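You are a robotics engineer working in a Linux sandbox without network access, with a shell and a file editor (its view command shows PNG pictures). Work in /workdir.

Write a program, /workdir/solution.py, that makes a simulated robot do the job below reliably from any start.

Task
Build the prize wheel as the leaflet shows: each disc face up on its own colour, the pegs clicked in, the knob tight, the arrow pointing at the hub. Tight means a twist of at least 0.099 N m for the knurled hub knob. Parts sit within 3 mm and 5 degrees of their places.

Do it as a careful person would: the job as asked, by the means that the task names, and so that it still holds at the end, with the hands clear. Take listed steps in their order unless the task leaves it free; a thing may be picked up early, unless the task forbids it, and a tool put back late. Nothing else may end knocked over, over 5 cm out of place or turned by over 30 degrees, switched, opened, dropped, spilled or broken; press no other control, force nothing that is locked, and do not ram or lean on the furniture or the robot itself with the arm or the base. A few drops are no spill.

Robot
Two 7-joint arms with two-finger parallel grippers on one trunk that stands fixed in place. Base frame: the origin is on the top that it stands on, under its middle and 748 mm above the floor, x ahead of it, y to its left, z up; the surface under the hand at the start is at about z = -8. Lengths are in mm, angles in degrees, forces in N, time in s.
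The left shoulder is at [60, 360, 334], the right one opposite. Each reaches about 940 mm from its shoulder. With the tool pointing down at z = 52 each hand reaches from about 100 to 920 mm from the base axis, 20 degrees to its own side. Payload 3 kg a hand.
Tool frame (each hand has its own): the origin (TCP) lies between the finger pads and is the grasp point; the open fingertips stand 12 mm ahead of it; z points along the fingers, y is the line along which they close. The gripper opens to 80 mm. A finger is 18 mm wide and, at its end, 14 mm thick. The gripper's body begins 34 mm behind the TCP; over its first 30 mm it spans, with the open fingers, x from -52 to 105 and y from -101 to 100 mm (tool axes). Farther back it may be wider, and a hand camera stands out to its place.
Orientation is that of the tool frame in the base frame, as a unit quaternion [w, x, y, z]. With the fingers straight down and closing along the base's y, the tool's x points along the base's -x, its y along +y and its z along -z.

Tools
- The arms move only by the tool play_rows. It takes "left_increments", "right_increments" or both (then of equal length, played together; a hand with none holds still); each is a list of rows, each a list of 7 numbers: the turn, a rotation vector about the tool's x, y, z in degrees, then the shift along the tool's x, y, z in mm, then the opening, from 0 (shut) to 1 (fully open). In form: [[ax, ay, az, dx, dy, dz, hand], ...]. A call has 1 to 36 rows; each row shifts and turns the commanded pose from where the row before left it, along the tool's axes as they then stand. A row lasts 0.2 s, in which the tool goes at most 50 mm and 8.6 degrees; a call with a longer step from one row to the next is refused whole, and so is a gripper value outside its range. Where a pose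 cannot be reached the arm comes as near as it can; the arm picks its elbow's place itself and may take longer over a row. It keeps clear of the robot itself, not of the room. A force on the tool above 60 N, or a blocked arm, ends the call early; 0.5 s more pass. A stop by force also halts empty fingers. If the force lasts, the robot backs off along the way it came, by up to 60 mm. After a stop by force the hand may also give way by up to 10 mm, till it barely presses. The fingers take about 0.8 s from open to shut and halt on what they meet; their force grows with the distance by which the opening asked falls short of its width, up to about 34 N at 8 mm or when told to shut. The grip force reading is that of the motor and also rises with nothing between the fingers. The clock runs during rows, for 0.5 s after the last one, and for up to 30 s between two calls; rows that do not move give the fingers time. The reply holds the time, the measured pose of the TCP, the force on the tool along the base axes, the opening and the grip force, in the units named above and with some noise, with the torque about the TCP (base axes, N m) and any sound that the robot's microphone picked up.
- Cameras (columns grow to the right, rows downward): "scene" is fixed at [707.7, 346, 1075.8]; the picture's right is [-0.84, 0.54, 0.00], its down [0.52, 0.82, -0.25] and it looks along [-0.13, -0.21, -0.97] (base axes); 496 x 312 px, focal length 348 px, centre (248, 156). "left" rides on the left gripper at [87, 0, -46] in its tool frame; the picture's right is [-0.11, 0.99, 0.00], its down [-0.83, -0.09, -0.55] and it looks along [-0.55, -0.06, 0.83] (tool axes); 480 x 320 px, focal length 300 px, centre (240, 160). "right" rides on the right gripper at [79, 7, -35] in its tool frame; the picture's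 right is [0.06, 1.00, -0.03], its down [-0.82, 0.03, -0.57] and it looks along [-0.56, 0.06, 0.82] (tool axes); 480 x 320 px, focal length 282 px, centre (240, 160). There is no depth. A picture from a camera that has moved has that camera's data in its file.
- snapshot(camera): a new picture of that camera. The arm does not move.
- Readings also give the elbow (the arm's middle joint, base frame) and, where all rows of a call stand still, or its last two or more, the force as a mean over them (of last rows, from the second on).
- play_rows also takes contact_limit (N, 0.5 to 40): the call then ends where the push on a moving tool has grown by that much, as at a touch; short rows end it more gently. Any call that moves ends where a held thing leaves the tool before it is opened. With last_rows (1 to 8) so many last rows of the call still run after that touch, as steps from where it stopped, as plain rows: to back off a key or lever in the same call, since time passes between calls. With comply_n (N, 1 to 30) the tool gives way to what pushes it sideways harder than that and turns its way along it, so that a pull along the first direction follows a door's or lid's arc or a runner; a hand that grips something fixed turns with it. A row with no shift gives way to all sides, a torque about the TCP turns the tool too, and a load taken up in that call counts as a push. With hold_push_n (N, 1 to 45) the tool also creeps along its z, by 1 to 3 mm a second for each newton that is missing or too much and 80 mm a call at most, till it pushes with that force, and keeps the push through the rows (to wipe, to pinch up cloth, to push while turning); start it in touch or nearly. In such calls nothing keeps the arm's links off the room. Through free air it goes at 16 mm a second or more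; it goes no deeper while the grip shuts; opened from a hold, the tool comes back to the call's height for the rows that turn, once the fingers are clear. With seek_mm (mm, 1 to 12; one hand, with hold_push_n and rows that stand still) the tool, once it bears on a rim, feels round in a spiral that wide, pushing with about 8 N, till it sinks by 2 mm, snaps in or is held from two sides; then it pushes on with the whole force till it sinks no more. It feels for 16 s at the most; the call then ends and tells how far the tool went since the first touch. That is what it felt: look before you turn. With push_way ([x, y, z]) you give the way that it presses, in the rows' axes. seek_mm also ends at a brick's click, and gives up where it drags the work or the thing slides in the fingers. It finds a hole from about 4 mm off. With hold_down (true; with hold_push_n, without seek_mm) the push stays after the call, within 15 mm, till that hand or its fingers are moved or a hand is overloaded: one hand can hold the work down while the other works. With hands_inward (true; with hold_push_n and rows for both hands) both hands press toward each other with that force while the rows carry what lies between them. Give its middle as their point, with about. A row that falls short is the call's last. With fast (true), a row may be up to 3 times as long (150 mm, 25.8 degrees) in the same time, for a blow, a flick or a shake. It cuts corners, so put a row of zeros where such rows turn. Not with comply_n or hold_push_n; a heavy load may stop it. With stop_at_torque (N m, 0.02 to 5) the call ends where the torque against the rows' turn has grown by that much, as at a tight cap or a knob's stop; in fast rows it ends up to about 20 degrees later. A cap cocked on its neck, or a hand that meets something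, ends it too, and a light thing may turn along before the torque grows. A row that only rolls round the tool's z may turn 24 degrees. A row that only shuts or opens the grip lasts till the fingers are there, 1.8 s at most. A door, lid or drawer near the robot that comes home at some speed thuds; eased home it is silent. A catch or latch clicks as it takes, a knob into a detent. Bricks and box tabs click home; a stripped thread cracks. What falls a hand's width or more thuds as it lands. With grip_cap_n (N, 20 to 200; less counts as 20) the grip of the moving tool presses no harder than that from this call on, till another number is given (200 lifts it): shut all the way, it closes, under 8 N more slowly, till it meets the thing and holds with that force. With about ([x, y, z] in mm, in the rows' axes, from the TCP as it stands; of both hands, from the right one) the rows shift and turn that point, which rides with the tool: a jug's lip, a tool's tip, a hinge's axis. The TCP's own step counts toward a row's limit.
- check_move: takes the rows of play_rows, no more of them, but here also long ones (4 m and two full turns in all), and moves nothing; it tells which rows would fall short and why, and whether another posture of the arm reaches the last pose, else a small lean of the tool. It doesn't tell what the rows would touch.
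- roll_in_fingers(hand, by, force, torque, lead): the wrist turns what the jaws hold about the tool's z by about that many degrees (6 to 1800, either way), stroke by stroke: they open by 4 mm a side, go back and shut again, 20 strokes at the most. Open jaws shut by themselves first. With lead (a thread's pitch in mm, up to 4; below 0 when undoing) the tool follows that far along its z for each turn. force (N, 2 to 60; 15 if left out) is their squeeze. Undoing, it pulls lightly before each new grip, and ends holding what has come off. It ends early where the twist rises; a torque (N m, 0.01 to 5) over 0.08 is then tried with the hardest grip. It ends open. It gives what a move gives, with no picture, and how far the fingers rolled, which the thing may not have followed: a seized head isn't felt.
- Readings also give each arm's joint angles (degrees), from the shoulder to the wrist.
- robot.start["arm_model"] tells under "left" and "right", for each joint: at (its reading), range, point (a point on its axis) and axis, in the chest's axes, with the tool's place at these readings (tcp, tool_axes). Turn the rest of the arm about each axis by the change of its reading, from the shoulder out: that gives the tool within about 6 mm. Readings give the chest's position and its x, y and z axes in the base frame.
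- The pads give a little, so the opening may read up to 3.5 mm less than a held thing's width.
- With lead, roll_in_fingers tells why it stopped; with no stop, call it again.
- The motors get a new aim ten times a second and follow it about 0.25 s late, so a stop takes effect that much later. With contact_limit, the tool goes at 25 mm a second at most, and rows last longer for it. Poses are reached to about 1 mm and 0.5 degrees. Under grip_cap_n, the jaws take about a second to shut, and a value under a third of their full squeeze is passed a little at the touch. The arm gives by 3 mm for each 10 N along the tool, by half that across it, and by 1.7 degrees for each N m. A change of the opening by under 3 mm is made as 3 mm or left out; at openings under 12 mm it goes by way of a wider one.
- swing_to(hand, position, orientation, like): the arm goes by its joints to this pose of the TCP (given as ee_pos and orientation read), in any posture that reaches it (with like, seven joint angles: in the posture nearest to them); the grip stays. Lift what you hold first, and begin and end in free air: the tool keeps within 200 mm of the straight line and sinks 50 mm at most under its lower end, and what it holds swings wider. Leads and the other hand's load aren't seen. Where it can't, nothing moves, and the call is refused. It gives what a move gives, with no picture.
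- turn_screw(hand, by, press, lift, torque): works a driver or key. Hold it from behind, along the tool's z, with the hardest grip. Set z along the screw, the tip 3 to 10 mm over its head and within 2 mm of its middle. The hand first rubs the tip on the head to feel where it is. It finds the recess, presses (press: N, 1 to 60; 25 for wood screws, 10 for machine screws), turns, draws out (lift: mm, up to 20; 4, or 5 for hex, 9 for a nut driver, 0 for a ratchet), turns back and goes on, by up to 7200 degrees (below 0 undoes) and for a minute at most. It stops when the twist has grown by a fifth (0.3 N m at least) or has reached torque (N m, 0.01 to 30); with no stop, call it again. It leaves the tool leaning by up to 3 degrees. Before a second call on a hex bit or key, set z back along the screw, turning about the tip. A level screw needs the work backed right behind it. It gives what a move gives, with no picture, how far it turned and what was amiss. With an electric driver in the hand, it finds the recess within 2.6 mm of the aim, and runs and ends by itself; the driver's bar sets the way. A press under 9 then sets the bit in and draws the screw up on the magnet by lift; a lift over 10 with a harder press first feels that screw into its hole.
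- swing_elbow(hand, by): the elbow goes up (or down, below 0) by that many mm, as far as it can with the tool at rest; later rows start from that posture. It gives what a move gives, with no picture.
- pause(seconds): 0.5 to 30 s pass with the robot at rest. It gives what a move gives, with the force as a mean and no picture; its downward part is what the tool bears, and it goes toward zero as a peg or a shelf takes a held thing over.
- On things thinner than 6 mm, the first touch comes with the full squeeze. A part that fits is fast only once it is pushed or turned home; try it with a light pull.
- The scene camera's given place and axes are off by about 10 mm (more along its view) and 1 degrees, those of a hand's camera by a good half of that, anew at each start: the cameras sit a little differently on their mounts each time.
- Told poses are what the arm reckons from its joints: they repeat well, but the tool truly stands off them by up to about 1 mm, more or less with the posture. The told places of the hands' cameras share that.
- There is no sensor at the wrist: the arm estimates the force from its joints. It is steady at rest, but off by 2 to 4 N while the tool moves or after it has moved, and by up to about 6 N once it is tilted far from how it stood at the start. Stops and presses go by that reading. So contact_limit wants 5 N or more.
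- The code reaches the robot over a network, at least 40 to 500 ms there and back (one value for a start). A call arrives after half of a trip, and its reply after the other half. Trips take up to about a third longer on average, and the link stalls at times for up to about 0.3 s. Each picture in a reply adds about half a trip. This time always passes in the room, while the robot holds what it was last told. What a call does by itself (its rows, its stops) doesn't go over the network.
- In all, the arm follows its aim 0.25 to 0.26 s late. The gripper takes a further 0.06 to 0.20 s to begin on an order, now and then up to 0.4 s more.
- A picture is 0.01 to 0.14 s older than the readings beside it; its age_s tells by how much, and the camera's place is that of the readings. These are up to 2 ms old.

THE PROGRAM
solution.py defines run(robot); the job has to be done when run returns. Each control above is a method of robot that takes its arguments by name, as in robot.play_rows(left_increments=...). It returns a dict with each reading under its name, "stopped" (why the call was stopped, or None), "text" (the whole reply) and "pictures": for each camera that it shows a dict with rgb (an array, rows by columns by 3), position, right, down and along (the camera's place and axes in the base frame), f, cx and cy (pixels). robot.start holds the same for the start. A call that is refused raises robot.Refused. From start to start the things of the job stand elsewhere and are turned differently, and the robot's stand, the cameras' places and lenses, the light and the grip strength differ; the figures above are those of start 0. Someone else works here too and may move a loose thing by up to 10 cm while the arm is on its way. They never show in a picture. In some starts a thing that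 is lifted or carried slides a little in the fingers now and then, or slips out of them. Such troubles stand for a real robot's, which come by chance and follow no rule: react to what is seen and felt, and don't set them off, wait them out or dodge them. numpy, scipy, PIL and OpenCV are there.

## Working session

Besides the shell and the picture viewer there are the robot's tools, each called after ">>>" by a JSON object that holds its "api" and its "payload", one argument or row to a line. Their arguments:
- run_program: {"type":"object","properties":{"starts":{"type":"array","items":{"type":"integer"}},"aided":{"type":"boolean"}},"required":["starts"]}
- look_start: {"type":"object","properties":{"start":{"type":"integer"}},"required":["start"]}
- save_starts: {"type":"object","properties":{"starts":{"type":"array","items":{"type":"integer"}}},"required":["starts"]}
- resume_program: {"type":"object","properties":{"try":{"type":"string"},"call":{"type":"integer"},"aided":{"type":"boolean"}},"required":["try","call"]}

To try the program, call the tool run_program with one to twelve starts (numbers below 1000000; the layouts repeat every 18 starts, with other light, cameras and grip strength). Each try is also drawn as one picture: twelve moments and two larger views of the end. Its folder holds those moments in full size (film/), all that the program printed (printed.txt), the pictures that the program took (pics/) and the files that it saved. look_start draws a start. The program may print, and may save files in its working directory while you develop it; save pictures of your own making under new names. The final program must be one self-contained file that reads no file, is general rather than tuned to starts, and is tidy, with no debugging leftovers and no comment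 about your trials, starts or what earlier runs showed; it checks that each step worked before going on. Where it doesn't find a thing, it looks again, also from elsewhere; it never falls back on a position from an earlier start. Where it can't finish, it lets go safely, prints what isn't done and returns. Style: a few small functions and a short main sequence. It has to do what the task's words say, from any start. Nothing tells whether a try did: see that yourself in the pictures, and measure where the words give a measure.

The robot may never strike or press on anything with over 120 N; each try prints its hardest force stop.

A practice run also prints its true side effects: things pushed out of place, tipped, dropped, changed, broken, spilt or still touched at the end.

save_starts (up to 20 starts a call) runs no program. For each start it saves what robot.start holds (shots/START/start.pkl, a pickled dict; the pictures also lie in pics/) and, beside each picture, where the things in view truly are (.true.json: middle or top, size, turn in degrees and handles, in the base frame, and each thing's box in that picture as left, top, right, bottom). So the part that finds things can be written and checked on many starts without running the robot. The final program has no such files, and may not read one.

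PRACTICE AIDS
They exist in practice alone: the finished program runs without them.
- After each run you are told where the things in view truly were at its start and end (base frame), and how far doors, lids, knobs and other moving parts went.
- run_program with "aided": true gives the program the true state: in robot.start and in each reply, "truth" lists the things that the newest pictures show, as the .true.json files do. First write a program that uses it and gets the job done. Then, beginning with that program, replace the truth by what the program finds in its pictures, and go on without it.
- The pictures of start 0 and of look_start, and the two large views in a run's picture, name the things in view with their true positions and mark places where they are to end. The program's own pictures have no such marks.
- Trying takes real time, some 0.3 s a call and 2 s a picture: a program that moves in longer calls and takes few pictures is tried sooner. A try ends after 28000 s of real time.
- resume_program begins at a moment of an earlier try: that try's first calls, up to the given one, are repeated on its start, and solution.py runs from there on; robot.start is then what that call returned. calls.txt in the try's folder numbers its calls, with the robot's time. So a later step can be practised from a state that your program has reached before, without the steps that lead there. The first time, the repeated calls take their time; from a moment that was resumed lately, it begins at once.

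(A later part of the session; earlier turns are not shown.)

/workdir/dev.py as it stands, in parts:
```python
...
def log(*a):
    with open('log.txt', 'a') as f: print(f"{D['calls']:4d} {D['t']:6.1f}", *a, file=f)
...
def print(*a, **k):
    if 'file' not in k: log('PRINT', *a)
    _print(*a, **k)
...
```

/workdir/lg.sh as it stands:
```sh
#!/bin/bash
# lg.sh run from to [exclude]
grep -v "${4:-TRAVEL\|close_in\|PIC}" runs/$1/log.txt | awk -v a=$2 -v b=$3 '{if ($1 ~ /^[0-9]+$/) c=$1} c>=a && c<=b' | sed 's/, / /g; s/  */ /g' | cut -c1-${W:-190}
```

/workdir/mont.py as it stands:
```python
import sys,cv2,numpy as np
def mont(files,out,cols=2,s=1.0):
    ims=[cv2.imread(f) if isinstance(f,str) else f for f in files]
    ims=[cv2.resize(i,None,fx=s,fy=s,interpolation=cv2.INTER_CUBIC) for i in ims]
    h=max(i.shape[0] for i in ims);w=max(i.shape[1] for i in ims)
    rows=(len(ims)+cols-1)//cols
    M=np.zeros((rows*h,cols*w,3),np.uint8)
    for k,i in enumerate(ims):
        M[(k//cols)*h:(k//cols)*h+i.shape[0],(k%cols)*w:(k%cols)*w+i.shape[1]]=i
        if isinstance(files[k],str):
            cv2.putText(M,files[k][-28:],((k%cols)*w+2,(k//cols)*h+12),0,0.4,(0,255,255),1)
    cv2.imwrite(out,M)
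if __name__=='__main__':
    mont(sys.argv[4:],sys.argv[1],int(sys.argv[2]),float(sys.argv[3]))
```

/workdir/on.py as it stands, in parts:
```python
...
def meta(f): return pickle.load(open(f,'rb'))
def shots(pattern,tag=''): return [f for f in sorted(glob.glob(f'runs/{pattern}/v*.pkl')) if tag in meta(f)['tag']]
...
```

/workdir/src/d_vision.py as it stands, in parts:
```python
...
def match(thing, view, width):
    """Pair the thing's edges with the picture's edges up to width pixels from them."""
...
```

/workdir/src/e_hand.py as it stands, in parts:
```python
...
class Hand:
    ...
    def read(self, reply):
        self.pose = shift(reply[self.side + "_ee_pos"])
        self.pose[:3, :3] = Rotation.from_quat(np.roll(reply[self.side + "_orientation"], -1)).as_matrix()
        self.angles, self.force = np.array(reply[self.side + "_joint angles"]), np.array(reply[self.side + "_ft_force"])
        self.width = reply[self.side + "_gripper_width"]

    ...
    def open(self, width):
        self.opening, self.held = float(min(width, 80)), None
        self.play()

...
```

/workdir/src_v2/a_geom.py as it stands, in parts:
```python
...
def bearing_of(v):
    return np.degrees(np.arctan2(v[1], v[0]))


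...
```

View /workdir/runs/024_start12/film.png

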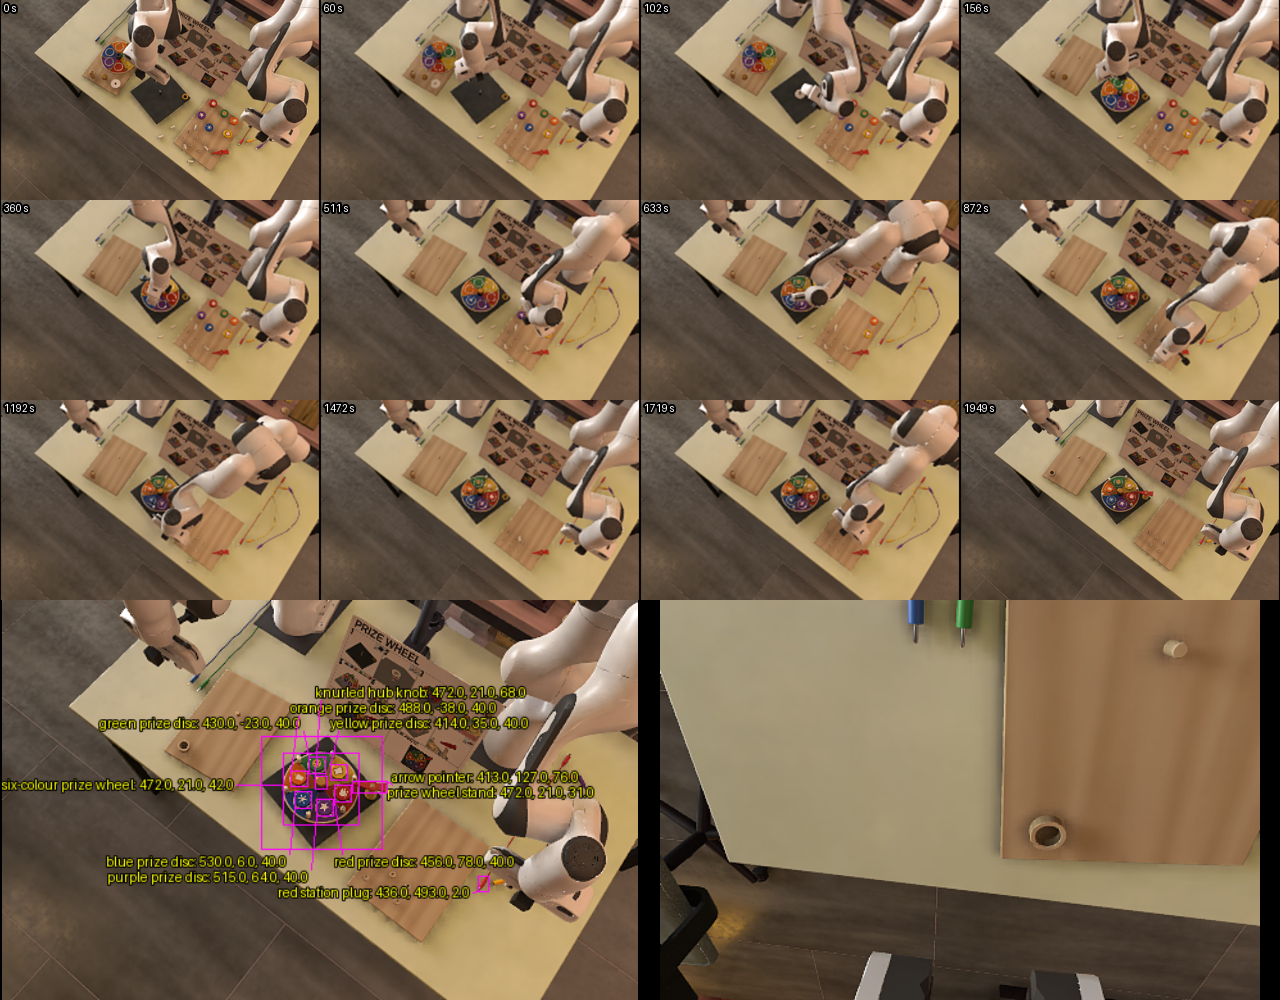

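```bash
cd /workdir && cat > t39.py <<'E'
import glob,re,numpy as np
for f in sorted(glob.glob('runs/024*/log.txt')+glob.glob('runs/019*/log.txt')):
    L=open(f).read().splitlines(); out=[]; last={}; held=None
    for l in L:
        m=re.match(r'\s*(\d+)\s+\S+\s+([lr]) (\S+) \d+ \[([^\]]*)\] F \[([^\]]*)\] w (\S+)',l)
        if 'PICK held' in l: held=l.split('held [')[1].split(']')[0].split()[0]
        if not m: continue
        p=np.array(eval(m[4]))
        if m[3]=='hand_over.feel_to':
            d=p-last['l' if m[2]=='r' else 'r']; cur=f"{(-d[1]+d[2])*.7071:.1f}/{(d[1]+d[2])*.7071:.1f}({held}){'T' if 'TOUCH' in l else ''}"
            out.append(cur); pend=1
        if m[3]=='grip.open' and out and pend: out[-1]+=f'w{float(m[6]):.0f}'; pend=0
        last[m[2]]=p
    print(f.split('/')[1],[x for x in L if 'MEASURE' in x][0].split('size')[1][:6],' '.join(out))
E
./py t39.py; W=170 ./lg.sh 024_start12 498 514 "PIC"
```

```text
019_start18  1.020 23.7/-8.6(-6.6)w11 24.0/-7.1(-6.6)w11 23.3/-8.4(-6.6)w11 23.5/-8.8(-6.9)w11
019_start19  1.001 
019_start24  0.944 22.6/-7.7(-7.1)w10 22.3/-7.5(-6.4)w10 22.5/-8.3(-6.9)w10 22.9/-8.3(-6.7)w10 23.1/-7.7(-6.8)w10
019_start27  0.945 23.1/-8.0(-6.5)w10 23.3/-7.6(-7.)w10 22.5/-7.9(-6.5)w10
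024_start10  0.946 23.1/-8.3(-6.9)w10 22.1/-8.3(-6.6)w10 22.7/-8.0(-6.6)w10 22.3/-7.6(-7.)w10
024_start12  0.943 22.8/-8.4(-7.1)w10 23.3/-8.4(-6.8)w10 21.9/-8.6(-6.6)w10 23.6/-8.6(-7.2)w10 20.9/-7.6(-6.3)w18 22.6/-7.9(-7.)w10 22.1/-8.0(-6.7)w10
024_start13  0.975 22.8/-7.4(-6.7)w10 23.8/-7.9(-6.8)w10 21.4/-8.3(-6.4)w10 22.6/-8.4(-6.3)w10
024_start16  1.040 
024_start17  0.987 23.0/-7.3(-6.3)w10 23.3/-7.1(-6.5)w10 23.5/-6.9(-6.8)w10 23.5/-8.0(-6.5)w10 22.5/-8.3(-6.3)w10
024_start2  0.988 23.6/-7.8(-7.1)w10 23.1/-7.0(-6.9)w10 24.2/-7.5(-6.4)w10 23.1/-7.6(-7.1)w10
024_start7  0.977 22.6/-8.8(-6.8)w10 23.6/-7.6(-7.)w10 24.1/-7.1(-7.2)w10 23.5/-7.8(-6.8)w10 22.7/-7.7(-7.)w10 23.5/-7.7(-7.1)w10
024_start9  0.946 21.7/-7.4(-6.2)w10 22.6/-8.6(-7.1)w10 20.9/-7.4(-6.1)w10 22.3/-7.2(-6.6)w10 23.3/-7.4(-7.)w10
 498 1185.4 INSPECT guess [620.8 180.2 2.4] 1.00 -> peg [620.4 180.7 2.2] tilt 90 ERR [-0.6 0.7 0.2] true tilt 90 rim pe c 0.31
 498 1185.4 BEST_GRIP [613.6 181.2 10. ] x [-1. 0.1 -0. ] open 21 crowd 1.5 z [ 0. -0. -1.]
 499 1189.8 l travel.fly 9 [613.6 180.9 57.6] F [0.2 -1.2 0.3] w 21.1 q [ 10 119 -11 29 22] 
 499 1189.8 TRAVEL miss 0.5
 501 1192.1 l close_in.move 2 [613.1 181.1 30.6] F [-1.5 -1.0 0.2] w 21.1 q [ 10 118 -13 27 25] 
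 502 1193.5 l close_in.move 2 [613.3 181.2 27.2] F [-1.2 -0.1 0.6] w 21.1 q [ 10 118 -14 27 25] 
 503 1194.9 l close_in.move 2 [613.7 181.1 23.0] F [-1.5 -0.6 0.7] w 21.1 q [ 10 118 -14 26 25] 
 504 1197.1 l grasp.feel_to 6 [613.7 180.7 10.0] F [-0.1 -1.5 0.4] w 21.1 q [ 9 117 -14 25 25] 
 505 1198.7 l grip.open 1 [613.8 180.8 9.7] F [-1.0 -1.7 0.8] w 9.8 q [ 9 117 -14 25 25] 
 506 1200.3 l grasp.move 3 [613.3 181.1 33.7] F [0.0 0.5 -0.6] w 9.8 q [ 10 118 -13 27 24] 
 507 1204.9 l travel.fly 17 [500.3 300.4 111.5] F [3.3 0.2 -1.6] w 9.8 q [ 70 146 11 29 -112] 
 507 1204.9 TRAVEL miss 0.6
 508 1206.3 r unwind.move 1 [478.8 -409.7 239.9] F [2.0 1.0 -0.2] w 25.0 q [-32 149 -12 46 2] 
 509 1208.2 r travel.unwind 0 [479.0 -410.0 240.1] F [2.5 -0.3 0.1] w 25.0 q [ -6 149 -2 45 -5] 
 510 1212.5 r travel.fly 16 [500.5 233.9 166.5] F [1.5 0.5 0.1] w 25.0 q [ 20 100 62 18 -8] 
 510 1212.5 TRAVEL miss 1.5
 511 1214.3 r close_in.move 3 [501.0 261.5 140.5] F [2.4 0.4 -0.4] w 25.0 q [18 94 63 17 -8] 
 512 1215.8 r close_in.move 2 [499.9 264.4 136.7] F [3.1 0.4 0.4] w 25.0 q [18 93 63 17 -8] 
 513 1217.2 r close_in.move 2 [500.1 267.0 133.7] F [2.4 0.8 1.2] w 25.0 q [18 93 62 17 -7] 
 514 1219.6 r hand_over.feel_to 7 [500.0 280.2 120.9] F [3.2 0.8 0.2] w 25.0 q [18 89 61 17 -6] 
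```

```bash
cd /workdir && cat > chk.py <<'E'
from on import *
import re
for run in sorted(glob.glob('runs/'+sys.argv[1])):
    run=run.split('/')[1]; seen={}; st=[]; last={}
    for f in shots(run):
        m=meta(f)
        for t in m['truth']:
            if 'stand' in t['name']:
                c=(*t['centre'][:2],t['yaw'])
                if not st or max(abs(np.subtract(c,st[-1][1])))>1.5: st.append((f"{int(f[-7:-4])}{m['tag'][:14]}",c))
            if 'disc' in t['name'] or 'post' in t['name'] or 'arrow' in t['name'] or 'knob' in t['name'] or 'six' in t['name']: last[t['name'][:6]]=t['tilt']
        w=[t for t in m['truth'] if 'six' in t['name']]
        for t in m['truth']:
            if w and 'rim peg' in t['name']:
                d=np.subtract(t['centre'],w[0]['centre'])
                if 85<np.hypot(*d[:2])<102 and 5<d[2]<14: seen.setdefault(round((bearing_of(d)-w[0]['yaw'])/30)%12,[]).append((t['tilt'],int(d[2])))
    print(run,'pegs',[f"{v[-1][0]}/{np.mean([x[1] for x in v[-4:]]):.1f}" for k,v in sorted(seen.items())],'tilts',{k:v for k,v in last.items() if v>1})
    if len(st)>1: print('    stand',st)
    L=open(f'runs/{run}/log.txt').read()
    print('    crowd',sorted(float(x) for x in re.findall(r'BEST_GRIP.*crowd (\S+)',L))[-4:],sorted(float(x) for x in re.findall(r'HOVER.*crowd (\S+)',L))[-2:],'peg tries',len(re.findall(r'HOVER.*\] peg',L)),'head',len(re.findall('press_head.open',L)),'snaps',L.count("'snap"),'maxF',max(float(x) for x in re.findall(r'F \[\S+ \S+ (\S+)\]',L)))
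E
./py chk.py '024*'
```

```text
024_start10 pegs ['1/8.0', '1/9.0', '1/8.0', '1/8.0', '1/8.0', '1/9.0'] tilts {}
    stand [('1bearing_is_on.', (425.0, 25.0, 90.0)), ('16bearing_is_on.', (419.0, 27.0, 90.0))]
    crowd [1.0, 1.0, 1.1, 1.1] [4.3, 43.3] peg tries 6 head 0 snaps 6 maxF 25.0
024_start12 pegs ['0/8.0', '0/9.0', '0/8.0', '1/8.0', '0/8.0'] tilts {}
    crowd [1.5, 1.6, 1.7, 286.3] [2.8, 3.5] peg tries 7 head 0 snaps 6 maxF 47.6
024_start13 pegs ['0/8.0', '0/8.0', '0/8.0', '0/8.0', '0/8.0', '1/8.0'] tilts {}
    crowd [0.9, 1.0, 1.5, 1.5] [2.5, 3.0] peg tries 6 head 0 snaps 6 maxF 41.5
024_start16 pegs [] tilts {}
    stand [('1bearing_is_on.', (486.0, 58.0, 100.0)), ('12mount_bearing.', (414.0, 42.0, 97.0))]
    crowd [0.4] [0.1] peg tries 0 head 0 snaps 0 maxF 2.3
024_start17 pegs ['0/8.0', '1/8.0', '0/9.0', '1/8.0', '1/8.0', '1/8.0'] tilts {}
    crowd [0.5, 0.5, 0.6, 1.3] [2.4, 2.6] peg tries 6 head 0 snaps 6 maxF 27.6
024_start2 pegs ['1/9.0', '1/8.0', '1/8.0', '1/8.0', '1/8.0', '1/9.0'] tilts {}
    stand [('1bearing_is_on.', (533.0, 2.0, 97.0)), ('16bearing_is_on.', (532.0, 4.0, 97.0)), ('28discs_are_in.v', (530.0, 4.0, 97.0))]
    crowd [0.5, 0.6, 0.7, 0.7] [3.6, 4.5] peg tries 6 head 0 snaps 6 maxF 14.8
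024_start7 pegs ['1/8.0', '1/8.0', '0/9.0', '0/8.0', '0/8.0'] tilts {}
    stand [('1bearing_is_on.', (475.0, 27.0, 83.0)), ('28discs_are_in.v', (474.0, 22.0, 72.0))]
    crowd [1.1, 1.2, 1.7, 1.7] [2.5, 2.9] peg tries 6 head 0 snaps 6 maxF 31.4
024_start9 pegs ['1/8.0', '0/8.0', '0/8.0', '1/8.0', '1/8.0'] tilts {}
    crowd [1.4, 1.4, 1.5, 2.0] [3.2, 3.5] peg tries 6 head 0 snaps 6 maxF 30.7
```

```bash
cd /workdir; W=200 ./lg.sh 024_start10 22 44 "TRAVEL\|PIC\|fly"; echo; W=230 ./lg.sh 024_start7 76 100 "TRAVEL\|PIC\|fly\|close_in"; grep -h "screw_knob 0" runs/024*/log.txt | cut -c1-200 | sed 's/q \[.*\]//'
```

```text
 22 51.8 VIEW_FIXTURE spindle [425.8 24.8 9.7] tilt 0 ERR [ 0.8 -0.2 0.2] true tilt 0 prize [([227.0 227.0 71.0] [-8.0 63.0])]
 26 58.6 INSPECT guess [ 560.3 -183.1 4.2] 0.62 -> bearing [ 559.8 -183.3 4.2] tilt 0 ERR [ 0.8 -1.3 0.9] true tilt 0 nylon c 0.55
 26 58.6 BEST_GRIP [ 559.8 -183.3 18.4] x [-1. -0. -0.] open 65 crowd 0.3 z [ 0. 0. -1.]
 29 63.8 r close_in.move 2 [559.5 -183.4 38.7] F [-1.2 1.6 0.4] w 65.0 q [-13 129 16 23 8] 
 30 65.8 r close_in.move 2 [559.1 -182.6 34.9] F [0.4 0.2 -0.2] w 65.0 q [-14 129 18 23 7] 
 31 67.7 r close_in.move 2 [559.8 -183.1 30.4] F [-0.1 1.0 0.6] w 65.0 q [-13 129 18 23 7] 
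 32 69.4 r grasp.feel_to 5 [560.0 -183.6 18.2] F [-0.9 0.2 1.5] w 65.0 q [-12 128 19 21 6] 
 33 71.3 r grip.open 1 [559.8 -183.5 18.1] F [-0.7 -0.1 1.6] w 48.6 q [-12 128 19 21 6] 
 34 72.7 r grasp.move 3 [559.6 -184.1 43.0] F [0.0 1.4 -0.8] w 48.6 q [-14 129 17 24 7] 
 36 75.6 HOVER goal [425.8 24.9 77.5] x [-0.9 -0.5 0. ] crowd 0.1 held [-0. 0. 13.9] bearing [425.5 25.1 88.5] tilt 0 ERR [0.5 0.1 1.2] true tilt 0 nylon 
 37 77.2 r close_in.move 2 [425.6 24.9 88.4] F [-1.1 0.6 -0.1] w 48.6 q [ -6 130 4 29 13] 
 38 78.4 r close_in.move 2 [425.9 24.9 84.7] F [0.8 1.1 -0.6] w 48.6 q [ -6 130 5 28 13] 
 39 79.5 r close_in.move 2 [425.4 25.0 80.0] F [-0.9 -0.5 -0.7] w 48.6 q [ -7 130 6 28 12] 
 40 81.7 r lower.feel_to 20 [425.8 24.9 68.9] F [-0.1 -1.5 1.7] w 48.6 q [ -7 130 6 27 12] {'stopped': 'TOUCH'}
 40 81.7 LOWER 31.4 off [-0. 0.]
 41 101.6 r seat.seek 7 [419.7 27.1 28.8] F [0.8 -2.1 6.8] w 48.6 q [ -4 129 6 21 11] {'the righ': '[-6.1 2.0 0.0]'}
 42 103.3 r let_go.open 1 [419.6 27.2 28.8] F [-0.8 0.2 0.3] w 57.5 q [ -4 129 6 21 11] 
 43 104.5 r let_go.move 2 [417.7 26.1 59.9] F [-0.8 -0.7 -1.4] w 57.5 q [ -6 131 5 25 14] 
 43 104.5 ===== bearing_is_on

 77 158.9 INSPECT guess [ 641.7 -329.1 11.1] 0.41 -> knob [ 641.9 -328. 11.1] tilt 0 c 0.41
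 77 158.9 BEST_GRIP [ 641.9 -328. 25.3] x [-1. -0.3 -0. ] open 45 crowd 0.8 z [ 0. 0. -1.]
 83 168.7 r grasp.feel_to 7 [641.4 -327.9 25.7] F [1.0 -0.2 -0.2] w 45.2 q [ 2 118 -3 26 -10] 
 84 170.0 r grip.open 1 [641.3 -328.1 25.5] F [0.7 -0.5 -0.2] w 30.0 q [ 2 118 -3 26 -10] 
 85 171.4 r grasp.move 3 [641.7 -328.1 49.6] F [0.7 1.1 -1.9] w 30.0 q [ 2 119 -2 28 -10] 
 87 175.0 HOVER goal [476.8 26.7 80. ] x [-0.1 -1. -0. ] crowd 0.2 held [-0.5 0. 14.4] knob [475. 26.8 89.8] tilt 0
 91 180.8 r lower.feel_to 8 [476.7 26.9 88.3] F [0.7 -0.1 -0.4] w 30.0 q [ 21 123 -18 32 -27] {'stopped': 'TOUCH'}
 91 180.8 LOWER 8.3 off [-0.1 0.2]
 92 249.7 r screw_knob 0 [475.5 24.8 83.4] F [1.9 0.3 -0.2] w 47.4 q [-36 122 33 34 119] {'fingers ': '1080.0' 'strokes': '7'}
 93 316.3 r screw_knob 0 [474.3 22.7 80.2] F [1.0 0.1 0.3] w 47.4 q [-23 124 21 30 119] {'fingers ': '890.0' 'strokes': '6'}
 94 343.1 r screw_knob 0 [474.7 22.1 79.4] F [0.8 1.0 -0.9] w 46.6 q [ 4 124 -5 28 5] {'stopped': 'the twist at the wrist rose to the torque asked for' 'fingers ': '87.0' 'strokes': '3'}
 95 344.4 r let_go.open 1 [474.7 22.1 79.4] F [0.7 1.0 -0.9] w 55.6 q [ 4 124 -5 28 5] 
 96 345.6 r let_go.move 2 [474.1 21.9 109.5] F [1.0 0.3 -0.6] w 55.6 q [ 5 125 -5 32 5] 
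 96 345.6 ===== knob_is_tight
 96 345.6 ===== discs_are_in
 100 351.7 VIEW_WHEEL wheel [475.1 22.4 37.6] tilt 0 ERR [0.1 0.4 0.4] true tilt 0 six-co yaw 74.2 sup 0.62
  90  247.8    r screw_knob 0 [419.4, 26.1, 73.7] F [0.2, 0.4, -1.2] w 45.2  {'fingers ': '1020.0', 'strokes': '7'}
  91  323.5    r screw_knob 0 [419.7, 25.5, 70.8] F [-1.8, 1.3, 1.1] w 44.9  {'stopped': 'the twist at the wrist rose to the torque asked for', 'fingers ': '801.0', 'strokes': '
  89  257.2    r screw_knob 0 [472.6, 19.7, 79.1] F [0.1, 1.1, 1.0] w 45.4  {'fingers ': '1050.0', 'strokes': '7'}
  90  322.3    r screw_knob 0 [472.9, 20.2, 75.4] F [0.4, 0.0, 0.0] w 45.1  {'fingers ': '900.0', 'strokes': '6'}
  91  359.8    r screw_knob 0 [472.8, 20.3, 74.7] F [-0.2, -0.8, -1.0] w 45.1  {'stopped': 'the twist at the wrist rose to the torque asked for', 'fingers ': '215.0', 'strokes':
  91  247.6    r screw_knob 0 [484.7, 77.6, 73.6] F [-1.5, 1.3, -0.5] w 46.2  {'fingers ': '1060.0', 'strokes': '7'}
  92  311.3    r screw_knob 0 [484.8, 76.8, 71.5] F [-0.8, 1.5, -0.1] w 47.2  {'stopped': 'the twist at the wrist rose to the torque asked for', 'fingers ': '621.0', 'strokes': 
  90  226.6    r screw_knob 0 [492.6, 57.0, 84.7] F [-0.8, 0.8, 1.2] w 47.6  {'fingers ': '1060.0', 'strokes': '7'}
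  91  293.0    r screw_knob 0 [491.9, 57.4, 80.6] F [-1.4, -1.0, 1.1] w 47.6  {'fingers ': '900.0', 'strokes': '6'}
  92  332.4    r screw_knob 0 [491.5, 56.8, 78.9] F [-1.1, 0.3, -0.7] w 47.8  {'stopped': 'the twist at the wrist rose to the torque asked for', 'fingers ': '286.0', 'strokes': 
  91  278.2    r screw_knob 0 [530.8, 4.7, 77.5] F [0.5, 0.8, 0.6] w 47.6  {'fingers ': '1210.0', 'strokes': '7'}
  92  340.9    r screw_knob 0 [530.7, 4.5, 75.5] F [-1.2, 1.4, 0.1] w 47.6  {'stopped': 'the twist at the wrist rose to the torque asked for', 'fingers ': '595.0', 'strokes': '6
  92  249.7    r screw_knob 0 [475.5, 24.8, 83.4] F [1.9, 0.3, -0.2] w 47.4  {'fingers ': '1080.0', 'strokes': '7'}
  93  316.3    r screw_knob 0 [474.3, 22.7, 80.2] F [1.0, 0.1, 0.3] w 47.4  {'fingers ': '890.0', 'strokes': '6'}
  94  343.1    r screw_knob 0 [474.7, 22.1, 79.4] F [0.8, 1.0, -0.9] w 46.6  {'stopped': 'the twist at the wrist rose to the torque asked for', 'fingers ': '87.0', 'strokes': '3
 121  298.5    r screw_knob 0 [525.3, 62.4, 73.1] F [0.1, 0.4, -0.4] w 45.1  {'fingers ': '1090.0', 'strokes': '7'}
 122  358.4    r screw_knob 0 [525.3, 63.1, 71.1] F [0.0, -0.6, 0.4] w 45.1  {'stopped': 'the twist at the wrist rose to the torque asked for', 'fingers ': '551.0', 'strokes': '
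```

```bash
cd /workdir && W=190 ./lg.sh 024_start10 232 400 "TRAVEL\|PIC\|fly\|close_in\|unwind\|let_go" | head -70; grep "HOVER" runs/024_start10/log.txt | tail -2 | cut -c1-200
```

```text
 232 585.8 HOVER goal [420.1 86.5 46.7] x [-0.5 0.9 0. ] crowd 2.6 held [-0.1 0. 16.8] disc [420.2 87.6 53.6] tilt 0 ERR [0.1 0.6 0.7] true tilt 2 blue p
 236 591.5 l lower.feel_to 6 [419.7 87.1 48.8] F [-0.6 2.4 0.8] w 39.8 q [ 7 145 -10 16 -15] {'stopped': 'TOUCH'}
 236 591.5 LOWER 2.1 off [-0.4 0.6]
 242 601.9 l grasp.feel_to 8 [419.9 86.6 46.3] F [-1.3 0.9 0.5] w 48.9 q [ -4 145 6 16 64] 
 243 603.6 l grip.open 1 [420.0 86.6 46.5] F [-1.3 1.0 0.6] w 39.8 q [ -4 145 6 16 64] 
 244 605.0 l grasp.move 3 [419.1 86.6 71.0] F [-0.9 0.2 -0.1] w 40.0 q [ -5 146 5 19 65] 
 246 608.4 HOVER goal [420.4 86.2 46.5] x [-0.5 0.9 0. ] crowd 3.3 held [-0.2 0. 16.6] disc [420.4 86.7 54.8] tilt 0 ERR [-0.6 0.6 0.9] true tilt 0 blue p
 250 614.0 l lower.feel_to 6 [420.7 86.7 48.3] F [0.2 0.8 -0.3] w 40.0 q [ 4 145 -8 16 -16] {'stopped': 'TOUCH'}
 250 614.0 LOWER 1.8 off [0.3 0.5]
 256 624.9 l grasp.feel_to 8 [420.3 86.5 46.8] F [-0.7 1.7 1.5] w 49.1 q [ -6 145 8 15 61] 
 257 626.5 l grip.open 1 [420.3 86.5 46.9] F [-0.7 1.6 1.6] w 40.0 q [ -6 145 8 15 61] 
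 258 627.8 l grasp.move 3 [420.4 86.5 70.5] F [-1.3 2.3 0.0] w 40.0 q [ -8 146 7 18 63] 
 260 631.4 HOVER goal [421.4 86.2 46.9] x [-0.5 0.9 0. ] crowd 2.0 held [-0.1 0. 17. ] disc [419.9 86.4 54.8] tilt 0 ERR [-0.1 0.4 0.9] true tilt 0 blue p
 264 636.9 l lower.feel_to 6 [422.4 85.8 50.3] F [-1.2 2.6 0.8] w 40.0 q [ 1 145 -1 16 -22] {'stopped': 'TOUCH'}
 264 636.9 LOWER 3.4 off [ 1. -0.4]
 270 647.3 l grasp.feel_to 8 [421.2 85.7 47.0] F [-1.0 1.5 1.3] w 49.1 q [-10 144 13 16 57] 
 271 648.9 l grip.open 1 [421.1 85.9 46.9] F [-1.2 1.5 1.5] w 40.0 q [-10 144 13 16 57] 
 272 650.2 l grasp.move 3 [420.7 86.1 69.9] F [0.0 1.9 0.1] w 40.0 q [-12 146 11 19 59] 
 272 650.2 PRINT Mishap: the disc does not sink into its ring
 273 651.3 l recover.move 2 [421.5 86.0 100.9] F [0.4 1.5 -0.4] w 40.0 q [-14 146 7 23 61] 
 273 651.3 ===== discs_are_in
 277 657.1 VIEW_WHEEL wheel [420.5 26. 29.9] tilt 0 ERR [ 0.5 -0. 1.3] true tilt 0 six-co yaw 88.9 sup 0.62
 277 657.1 TAKE_STOCK {'knob': [0] 'disc': [1 5 2] 'peg': []}
 279 661.4 HOVER goal [421.7 86.5 46.9] x [0.5 0.9 0. ] crowd 2.2 held [-0.5 0. 17. ] disc [421.9 86.2 54.8] tilt 0 ERR [-0.1 0.2 0.9] true tilt 0 blue p
 283 667.2 l lower.feel_to 6 [422.2 86.7 46.8] F [-0.8 1.3 1.4] w 40.0 q [ 1 145 -2 15 -83] {'stopped': 'TOUCH'}
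 283 667.2 LOWER -0.1 off [0.5 0.2]
 285 669.7 ===== discs_are_in
 289 675.8 VIEW_WHEEL wheel [420.5 25.9 29.9] tilt 0 ERR [ 0.5 -0.1 1.3] true tilt 0 six-co yaw 88.6 sup 0.64
 289 675.8 TAKE_STOCK {'knob': [0] 'disc': [1 5 2 0] 'peg': []}
 296 687.9 SCAN 
 0.51 hue 24 disc [445. 269.3 4.2] tilt 0 ERR [1. 1.3 0.3] true tilt 0 yellow
 302 697.6 SCAN 
 0.51 hue 24 disc [445. 269.3 4.2] tilt 0 ERR [1. 1.3 0.3] true tilt 0 yellow
 311 713.8 SCAN 
 0.51 hue 24 disc [445. 269.3 4.2] tilt 0 ERR [1. 1.3 0.3] true tilt 0 yellow
 317 723.2 SCAN 
 0.53 hue 25 disc [444.7 267.7 4.2] tilt 0 ERR [ 0.7 -0.3 0.3] true tilt 0 yellow
 321 730.6 INSPECT guess [444.7 267.7 4.2] 0.53 -> disc [444.4 268.8 4.2] tilt 0 ERR [0.4 0.8 0.3] true tilt 0 yellow c 0.47
 321 730.6 BEST_GRIP [444.4 268.8 20.8] x [-1. -0. -0.] open 55 crowd 0.2 z [ 0. 0. -1.]
 327 739.8 l grasp.feel_to 6 [444.9 268.8 20.2] F [-0.7 1.1 1.0] w 55.0 q [ 7 153 -22 6 30] 
 328 741.2 l grip.open 1 [444.9 268.7 20.3] F [-0.9 1.3 0.8] w 40.0 q [ 7 153 -22 6 30] 
 329 742.5 l grasp.move 3 [444.2 268.9 44.1] F [0.8 0.6 0.4] w 40.0 q [ 12 155 -19 10 27] 
 331 746.0 HOVER goal [419.3 -35.4 45.9] x [-0.5 0.9 -0. ] crowd 4.1 held [ 0.9 0. 16.1] disc [419.7 -34.8 54.9] tilt 0 ERR [-0.3 0.2 1. ] true tilt 0 yellow
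 335 751.7 l lower.feel_to 6 [419.7 -35.2 46.2] F [-0.5 2.6 1.0] w 40.0 q [ 27 128 -33 26 9] {'stopped': 'TOUCH'}
 335 751.7 LOWER 0.3 off [0.4 0.2]
 337 754.5 ===== discs_are_in
 343 762.7 VIEW_WHEEL wheel [420.6 26.2 29.9] tilt 0 ERR [0.6 0.2 1.3] true tilt 0 six-co yaw 89.3 sup 0.64
 343 762.7 TAKE_STOCK {'knob': [0] 'disc': [1 5 2 0 3] 'peg': []}
 350 774.6 SCAN 
 356 784.1 SCAN 
 363 797.2 SCAN 
 369 806.4 SCAN 
 369 806.4 PRINT Mishap: no disc is to be seen
 370 808.9 l recover.move 2 [458.1 460.6 212.3] F [-1.2 2.4 -0.4] w 49.0 q [-10 128 -6 79 -14] 
 370 808.9 ===== discs_are_in
 374 815.1 VIEW_WHEEL wheel [420.8 26.2 29.9] tilt 0 ERR [0.8 0.2 1.3] true tilt 0 six-co yaw 89.3 sup 0.63
 374 815.1 TAKE_STOCK {'knob': [0] 'disc': [1 5 2 0 3] 'peg': []}
 380 824.3 SCAN 
 386 832.9 SCAN 
 392 842.6 SCAN 
 398 851.6 SCAN 
 0.42 hue 109 disc [472.1 -4.8 29.9] tilt 0 ERR [0.1 0.2 1. ] true tilt 0 green 
 729 1402.4 HOVER goal [327.3 118.8  59.6] x [-0.7  0.7  0. ] crowd 43.3 held [-1.5 -0.  49.4] post [330.6 117.2  55.7] tilt 0 ERR [ 1.6 -0.9  0.7] true tilt 0 pointe
 764 1461.7 HOVER goal [327.8 118.1  83.4] x [-0.8  0.5  0.4] crowd 0.2 held [-6.2  0.  15.3] arrow [328.1 119.1 106.6] tilt 1 ERR [ 0.2 -0.4  0.3] true tilt 0 arrow 
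```

```bash
cd /workdir && W=170 ./lg.sh 024_start10 96 125 "TRAVEL\|PIC\|fly\|close_in\|unwind\|let_go\|peg" | head -30; echo ...; W=170 ./lg.sh 024_start10 398 470 "TRAVEL\|PIC\|fly\|close_in\|unwind\|let_go\|grasp\|grip.open" | head -40; cat src/c_parts.py
```

```text
 97 331.2 VIEW_WHEEL wheel [420.2 25.4 29.9] tilt 0 ERR [ 1.2 -0.6 1.3] true tilt 0 six-co yaw 90.4 sup 0.64
 112 357.5 SCAN 
 0.66 hue -19 disc [386.1 404. 4.2] tilt 0 ERR [ 1.1 -0. 0.3] true tilt 0 purple
 0.66 hue 112 disc [447.2 345.3 4.2] tilt 0 ERR [0.2 0.3 0.3] true tilt 0 green 
 0.63 hue 7 disc [362. 253.3 4.2] tilt 0 ERR [ 1. -0.7 0.3] true tilt 0 orange
 0.60 hue 2 disc [273.5 376.5 -7.3] tilt 0 ERR [ 0.5 -0.5 0.8] true tilt 0 red pr
 0.55 hue -128 disc [472. 482.2 -7.3] tilt 0 ERR [ 2. 0.2 -8.2] true tilt 28 blue p
 0.51 hue 24 disc [445. 269.3 4.2] tilt 0 ERR [1. 1.3 0.3] true tilt 0 yellow
 0.46 hue 13 arrow [508.7 405.6 4.2] tilt 0 ERR [0.8 0.1 0.9] true tilt 0 arrow 
 118 375.5 SCAN 
 0.66 hue -19 disc [386.1 404. 4.2] tilt 0 ERR [ 1.1 -0. 0.3] true tilt 0 purple
 0.66 hue 112 disc [447.2 345.3 4.2] tilt 0 ERR [0.2 0.3 0.3] true tilt 0 green 
 0.63 hue 7 disc [362. 253.3 4.2] tilt 0 ERR [ 1. -0.7 0.3] true tilt 0 orange
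 0.60 hue 2 disc [273.5 376.5 -7.3] tilt 0 ERR [ 0.5 -0.5 0.8] true tilt 0 red pr
 0.55 hue -128 disc [472. 482.2 -7.3] tilt 0 ERR [ 2. 0.2 -8.2] true tilt 28 blue p
 0.51 hue 24 disc [445. 269.3 4.2] tilt 0 ERR [1. 1.3 0.3] true tilt 0 yellow
 0.46 hue 13 arrow [508.7 405.6 4.2] tilt 0 ERR [0.8 0.1 0.9] true tilt 0 arrow 
 122 404.2 VIEW_WHEEL wheel [419.7 25.7 29.9] tilt 0 ERR [ 0.7 -0.3 1.3] true tilt 0 six-co yaw 90.6 sup 0.64
...
 398 851.6 SCAN 
 0.42 hue 109 disc [472.1 -4.8 29.9] tilt 0 ERR [0.1 0.2 1. ] true tilt 0 green 
 404 861.4 SCAN 
 0.42 hue 109 disc [472.1 -4.8 29.9] tilt 0 ERR [0.1 0.2 1. ] true tilt 0 green 
 408 868.3 INSPECT guess [472.1 -4.8 29.9] 0.42 -> disc [473.1 -5.5 29.9] tilt 0 ERR [ 1.1 -0.5 1. ] true tilt 0 green c 0.33
 408 868.3 BEST_GRIP [473.1 -5.5 47.8] x [-0.8 -0.5 0.2] open 55 crowd 0.6 z [-0.2 -0.1 -1. ]
 418 882.9 HOVER goal [472.3 -5.6 47.9] x [-1. 0. 0.2] crowd 3.1 held [-4. 0. 17.6] disc [472.5 -5.1 54.9] tilt 0 ERR [ 0.4 -0.1 1. ] true tilt 0 green 
 422 888.7 r lower.feel_to 6 [473.5 -4.9 47.7] F [-0.2 0.3 0.5] w 40.0 q [ -4 120 16 39 28] {'stopped': 'TOUCH'}
 422 888.7 LOWER -0.2 off [1.2 0.7]
 424 891.0 ===== discs_are_in
 429 901.2 VIEW_WHEEL wheel [420.7 26.3 29.9] tilt 0 ERR [0.7 0.3 1.3] true tilt 0 six-co yaw 89.8 sup 0.63
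 429 901.2 TAKE_STOCK {'knob': [0] 'disc': [1 5 2 0 3 4] 'peg': []}
 429 901.2 ===== pegs_are_in
 433 908.2 VIEW_WHEEL wheel [420.8 26.1 29.9] tilt 0 ERR [0.8 0.1 1.3] true tilt 0 six-co yaw 89.8 sup 0.65
 433 908.2 TAKE_STOCK {'knob': [0] 'disc': [1 5 2 0 3 4] 'peg': []}
 437 916.1 INSPECT guess [600.1 297.4 9.9] 0.41 -> peg [599.4 297.9 9.9] tilt 90 ERR [ 0.4 -0.1 0.9] true tilt 90 rim pe c 0.34
 437 916.1 BEST_GRIP [599.1 297.9 17.7] x [-0.5 0.8 -0. ] open 38 crowd 1.1 z [ 0. -0. -1.]
 447 934.7 l lay_down.feel_to 11 [500.3 320.9 17.9] F [-0.7 1.0 1.5] w 28.4 q [ 5 145 -12 10 -46] {'stopped': 'TOUCH'}
 453 942.8 INSPECT guess [500.5 320.6 9.9] 1.00 -> peg [499.6 320.6 9.9] tilt 90 ERR [-0.4 -0.4 0.9] true tilt 90 rim pe c 0.37
 453 942.8 BEST_GRIP [492.8 320.7 17.7] x [-1. 0. -0.] open 21 crowd 1.1 z [ 0. -0. -1.]
 467 968.8 r hand_over.feel_to 7 [499.6 277.6 117.5] F [0.6 0.2 -1.9] w 23.9 q [ 4 89 75 22 -12] 
 469 971.3 l hand_over.open 1 [500.4 299.8 107.0] F [-0.5 1.5 1.6] w 24.5 q [ 62 144 36 34 -130] 
 470 972.8 r hand_over.move 3 [500.2 231.7 163.4] F [1.3 0.4 -2.1] w 9.8 q [ 4 99 75 25 -14] 


# ---------------------------------------------------------------- the kit

DOWN = turn(180 * Y)


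def colour(rgb):
    soft = 120 * np.log(rgb + 20)
    return 3 * soft - 2 * soft.mean(-1, keepdims=True)


def whiteness(rgb):
    return rgb.min(-1, keepdims=True)


def darkness(rgb):
    return -rgb.max(-1, keepdims=True)


def brassiness(rgb):
    return 150 * (rgb[..., :1] - rgb[..., 2:]) / (rgb[..., :1] + rgb[..., 2:] + 15)


def redness(rgb):
    return 150 * (rgb[..., :1] - rgb[..., 1:2]) / (rgb[..., :1] + rgb[..., 1:2] + 15)


def spun(step, full=360):
    return [turn(Z * angle) for angle in np.arange(0, full, step)]


def from_above(height, step=15, leans=(0,)):
    """Poses of the tool round an upright axis; leaning ones are raised so that the fingers reach no lower."""
    return [pose @ shift(0, 0, height + min(3, abs(lean) / 8)) @ turn(Y * lean) @ DOWN for pose in spun(step) for lean in leans]


@dataclass(eq=False)
class Part:
    """A kind of thing at its nominal size.

    rests are the poses in which it can lie on a level top. tone turns a picture into one in which
    the part's outline shows: a single channel in which the part is the brighter side, or colours.
    sure is the certainty from which a find counts. grips are the tool's poses that take it, across width.
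    Its colour is either pale or within hues.
    """
    name: str
    prisms: list
    rests: list = (np.eye(4),)
    tone: callable = colour
    sure: float = .2
    grips: list = ()
    width: float = 0
    pale: bool = False
    hues: tuple = (-180, 180)

    def __post_init__(self):
        self.skin = np.vstack([prism.skin() for prism in self.prisms])
        self.middle = (self.skin.min(0) + self.skin.max(0)) / 2
        self.radius = np.linalg.norm(self.skin, axis=1).max()


@dataclass(eq=False)
class Thing:
    """A part where it is. load holds the things that sit on it; score tells how surely it was found."""
    part: Part
    pose: np.ndarray
    size: float = 1
    load: tuple = ()
    hue: float = 0
    score: float = 0
    face_down: bool = False

    @property
    def place(self):
        return self.pose[:3, 3]

    @property
    def middle(self):
        return self.at(self.part.middle)

    @property
    def tilt(self):
        return np.degrees(np.arccos(np.clip(self.pose[2, 2], -1, 1)))

    @property
    def lying(self):
        return self.part in (PEG, POST) and 40 < self.tilt < 140

    def at(self, points):
        return moved(self.pose, self.size * np.asarray(points))

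    def frame(self, pose):
        return self.pose @ shift((self.size - 1) * pose[:3, 3]) @ pose

    def fitting(self, part, pose):
        """A thing that sits on this one at the given pose."""
        return Thing(part, self.frame(pose), self.size)

    def local(self, points):
        return (points - self.place) @ self.pose[:3, :3] / self.size

    def after(self, motion):
        return replace(self, pose=motion @ self.pose, load=tuple(thing.after(motion) for thing in self.load))

    def twisted(self, yaws):
        return [self.after(self.pose @ turn(Z * yaw) @ inverse(self.pose)) for yaw in yaws]

    def distance(self, points):
        local = self.local(points)
        own = [self.size * prism.distance(local) for prism in self.part.prisms]
        return np.min(own + [thing.distance(points) for thing in self.load], 0)

    def edges(self, eye, fine):
        """The rows of Prism.edges that can be seen from there."""
        prisms = [prism for prism in self.part.prisms if prism.rough and not fine]
        prisms = prisms or [prism for prism in self.part.prisms if prism.gap and not prism.rough]
        rows = np.vstack([prism.edges(self.local(eye)) for prism in prisms])
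        if self.part.tone is not colour:
            rows = rows[rows[:, 9] > 0]
        points = self.at(rows[:, :3])[:, None]
        rays = points + unit(eye - points) * np.geomspace(.6, 50, 14)[:, None]
        return rows[self.distance(rays).min(1) > -.1]


RINGS = polar(64, np.arange(0, 360, 60))
SOCKETS = polar(94, np.arange(30, 360, 60))
SPOKE = rectangle(20, 85, -.8, .8).points
CORNER = np.array([98., 98.])
ARROW_SIDE = np.vstack([(54.5, .3), polar(13, np.linspace(46, 142, 6)), (-35.7, 13)])

STAND = Part("stand", [Prism(square(240), -18, 0, gap=8), Prism(Circle(6), 0, 57), Prism(Circle(17, CORNER), 0, 12)],
             [shift(0, 0, 18) @ pose for pose in spun(2.5, 90)], darkness)
SPINDLE = Part("spindle", [Prism(Circle(6), 0, 48, gap=2), Prism(Circle(3.7), 48, 57, gap=1)])
MORTISE = Part("post's socket", [Prism(Circle(17), 0, 12, square(16.6), gap=2)], spun(10, 90))
BOARD = Part("board", [Prism(rectangle(-160, 160, -120, 120), 0, 12, gap=10)], spun(2, 180), sure=.1)
HOLDER = Part("peg holder", [Prism(Circle(8.5), 0, 8.6, Circle(3.5), gap=2)])
WHEEL = Part("wheel", [Prism(Circle(105), -8, 0), Prism(Circle(17), 0, 28), Prism(Circle(103.8), -.01, 0, Circle(100.9), gap=6)]
             + [Prism(Circle(25.7, xy), 0, 4, Circle(22.7, xy), gap=7, rough=True) for xy in RINGS]
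             + [Prism(Circle(7.2, xy), 0, 8.4) for xy in SOCKETS]
             + [Prism(Polygon(SPOKE @ polar(1, angle + np.array([0, 90]))), -.01, 0, gap=5) for angle in range(30, 360, 60)],
             [shift(0, 0, 8) @ pose for pose in spun(5, 60)], whiteness, .25, from_above(20), 34)
BEARING = Part("bearing", [Prism(Circle(27), 0, 12, Circle(6.4), gap=3)], sure=.3, grips=from_above(15), width=54, pale=True)
KNOB = Part("knob", [Prism(Circle(15.7), 0, 14, gap=2), Prism(Circle(12.6), 14, 17)], tone=brassiness,
            grips=from_above(14.5), width=31.4, hues=(8, 55))
DISC = Part("disc", [Prism(Circle(21.8), 0, 14.5, gap=3)], sure=.3, grips=from_above(17.5, 15, range(0, 49, 12)), width=43.6)
PEG = Part("peg", [Prism(Circle(6), -9, 16, gap=1.6), Prism(Circle(2.5), -16.6, -9, gap=1.2)],
           [shift(0, 0, 17.3), shift(0, 0, 17) @ DOWN] + [shift(0, 0, 6) @ pose @ turn(90 * Y) for pose in spun(15)],
           grips=from_above(13), width=12, pale=True)
POST = Part("post", [Prism(square(16), 0, 60, gap=4), Prism(square(10), 60, 74, gap=2.5)],
            spun(10, 90) + [shift(0, 0, 8) @ pose @ turn(90 * Y) @ shift(0, 0, -37) for pose in spun(8)],
            sure=.12, grips=from_above(52, 90), width=16, hues=(8, 45))
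ARROW = Part("arrow", [Prism(Polygon(np.vstack([ARROW_SIDE, ARROW_SIDE[::-1] * [1, -1]])), 0, 12, square(10.5), gap=3.5)],
             spun(10), redness, grips=[turn(Z * yaw) @ grip for yaw in (0, -20, 20) for grip in from_above(14, 180, range(0, 49, 12))], width=26, hues=(-12, 12))

SEATS = {KNOB: [shift(0, 0, 28.7)], DISC: [shift(xy, 0) for xy in RINGS],
         PEG: [turn(Z * bearing_of(xy)) @ shift(94, 0, 17.4) for xy in SOCKETS]}
POST_SEAT, ARROW_SEAT = shift(0, 0, .5), shift(0, 0, 60)
```

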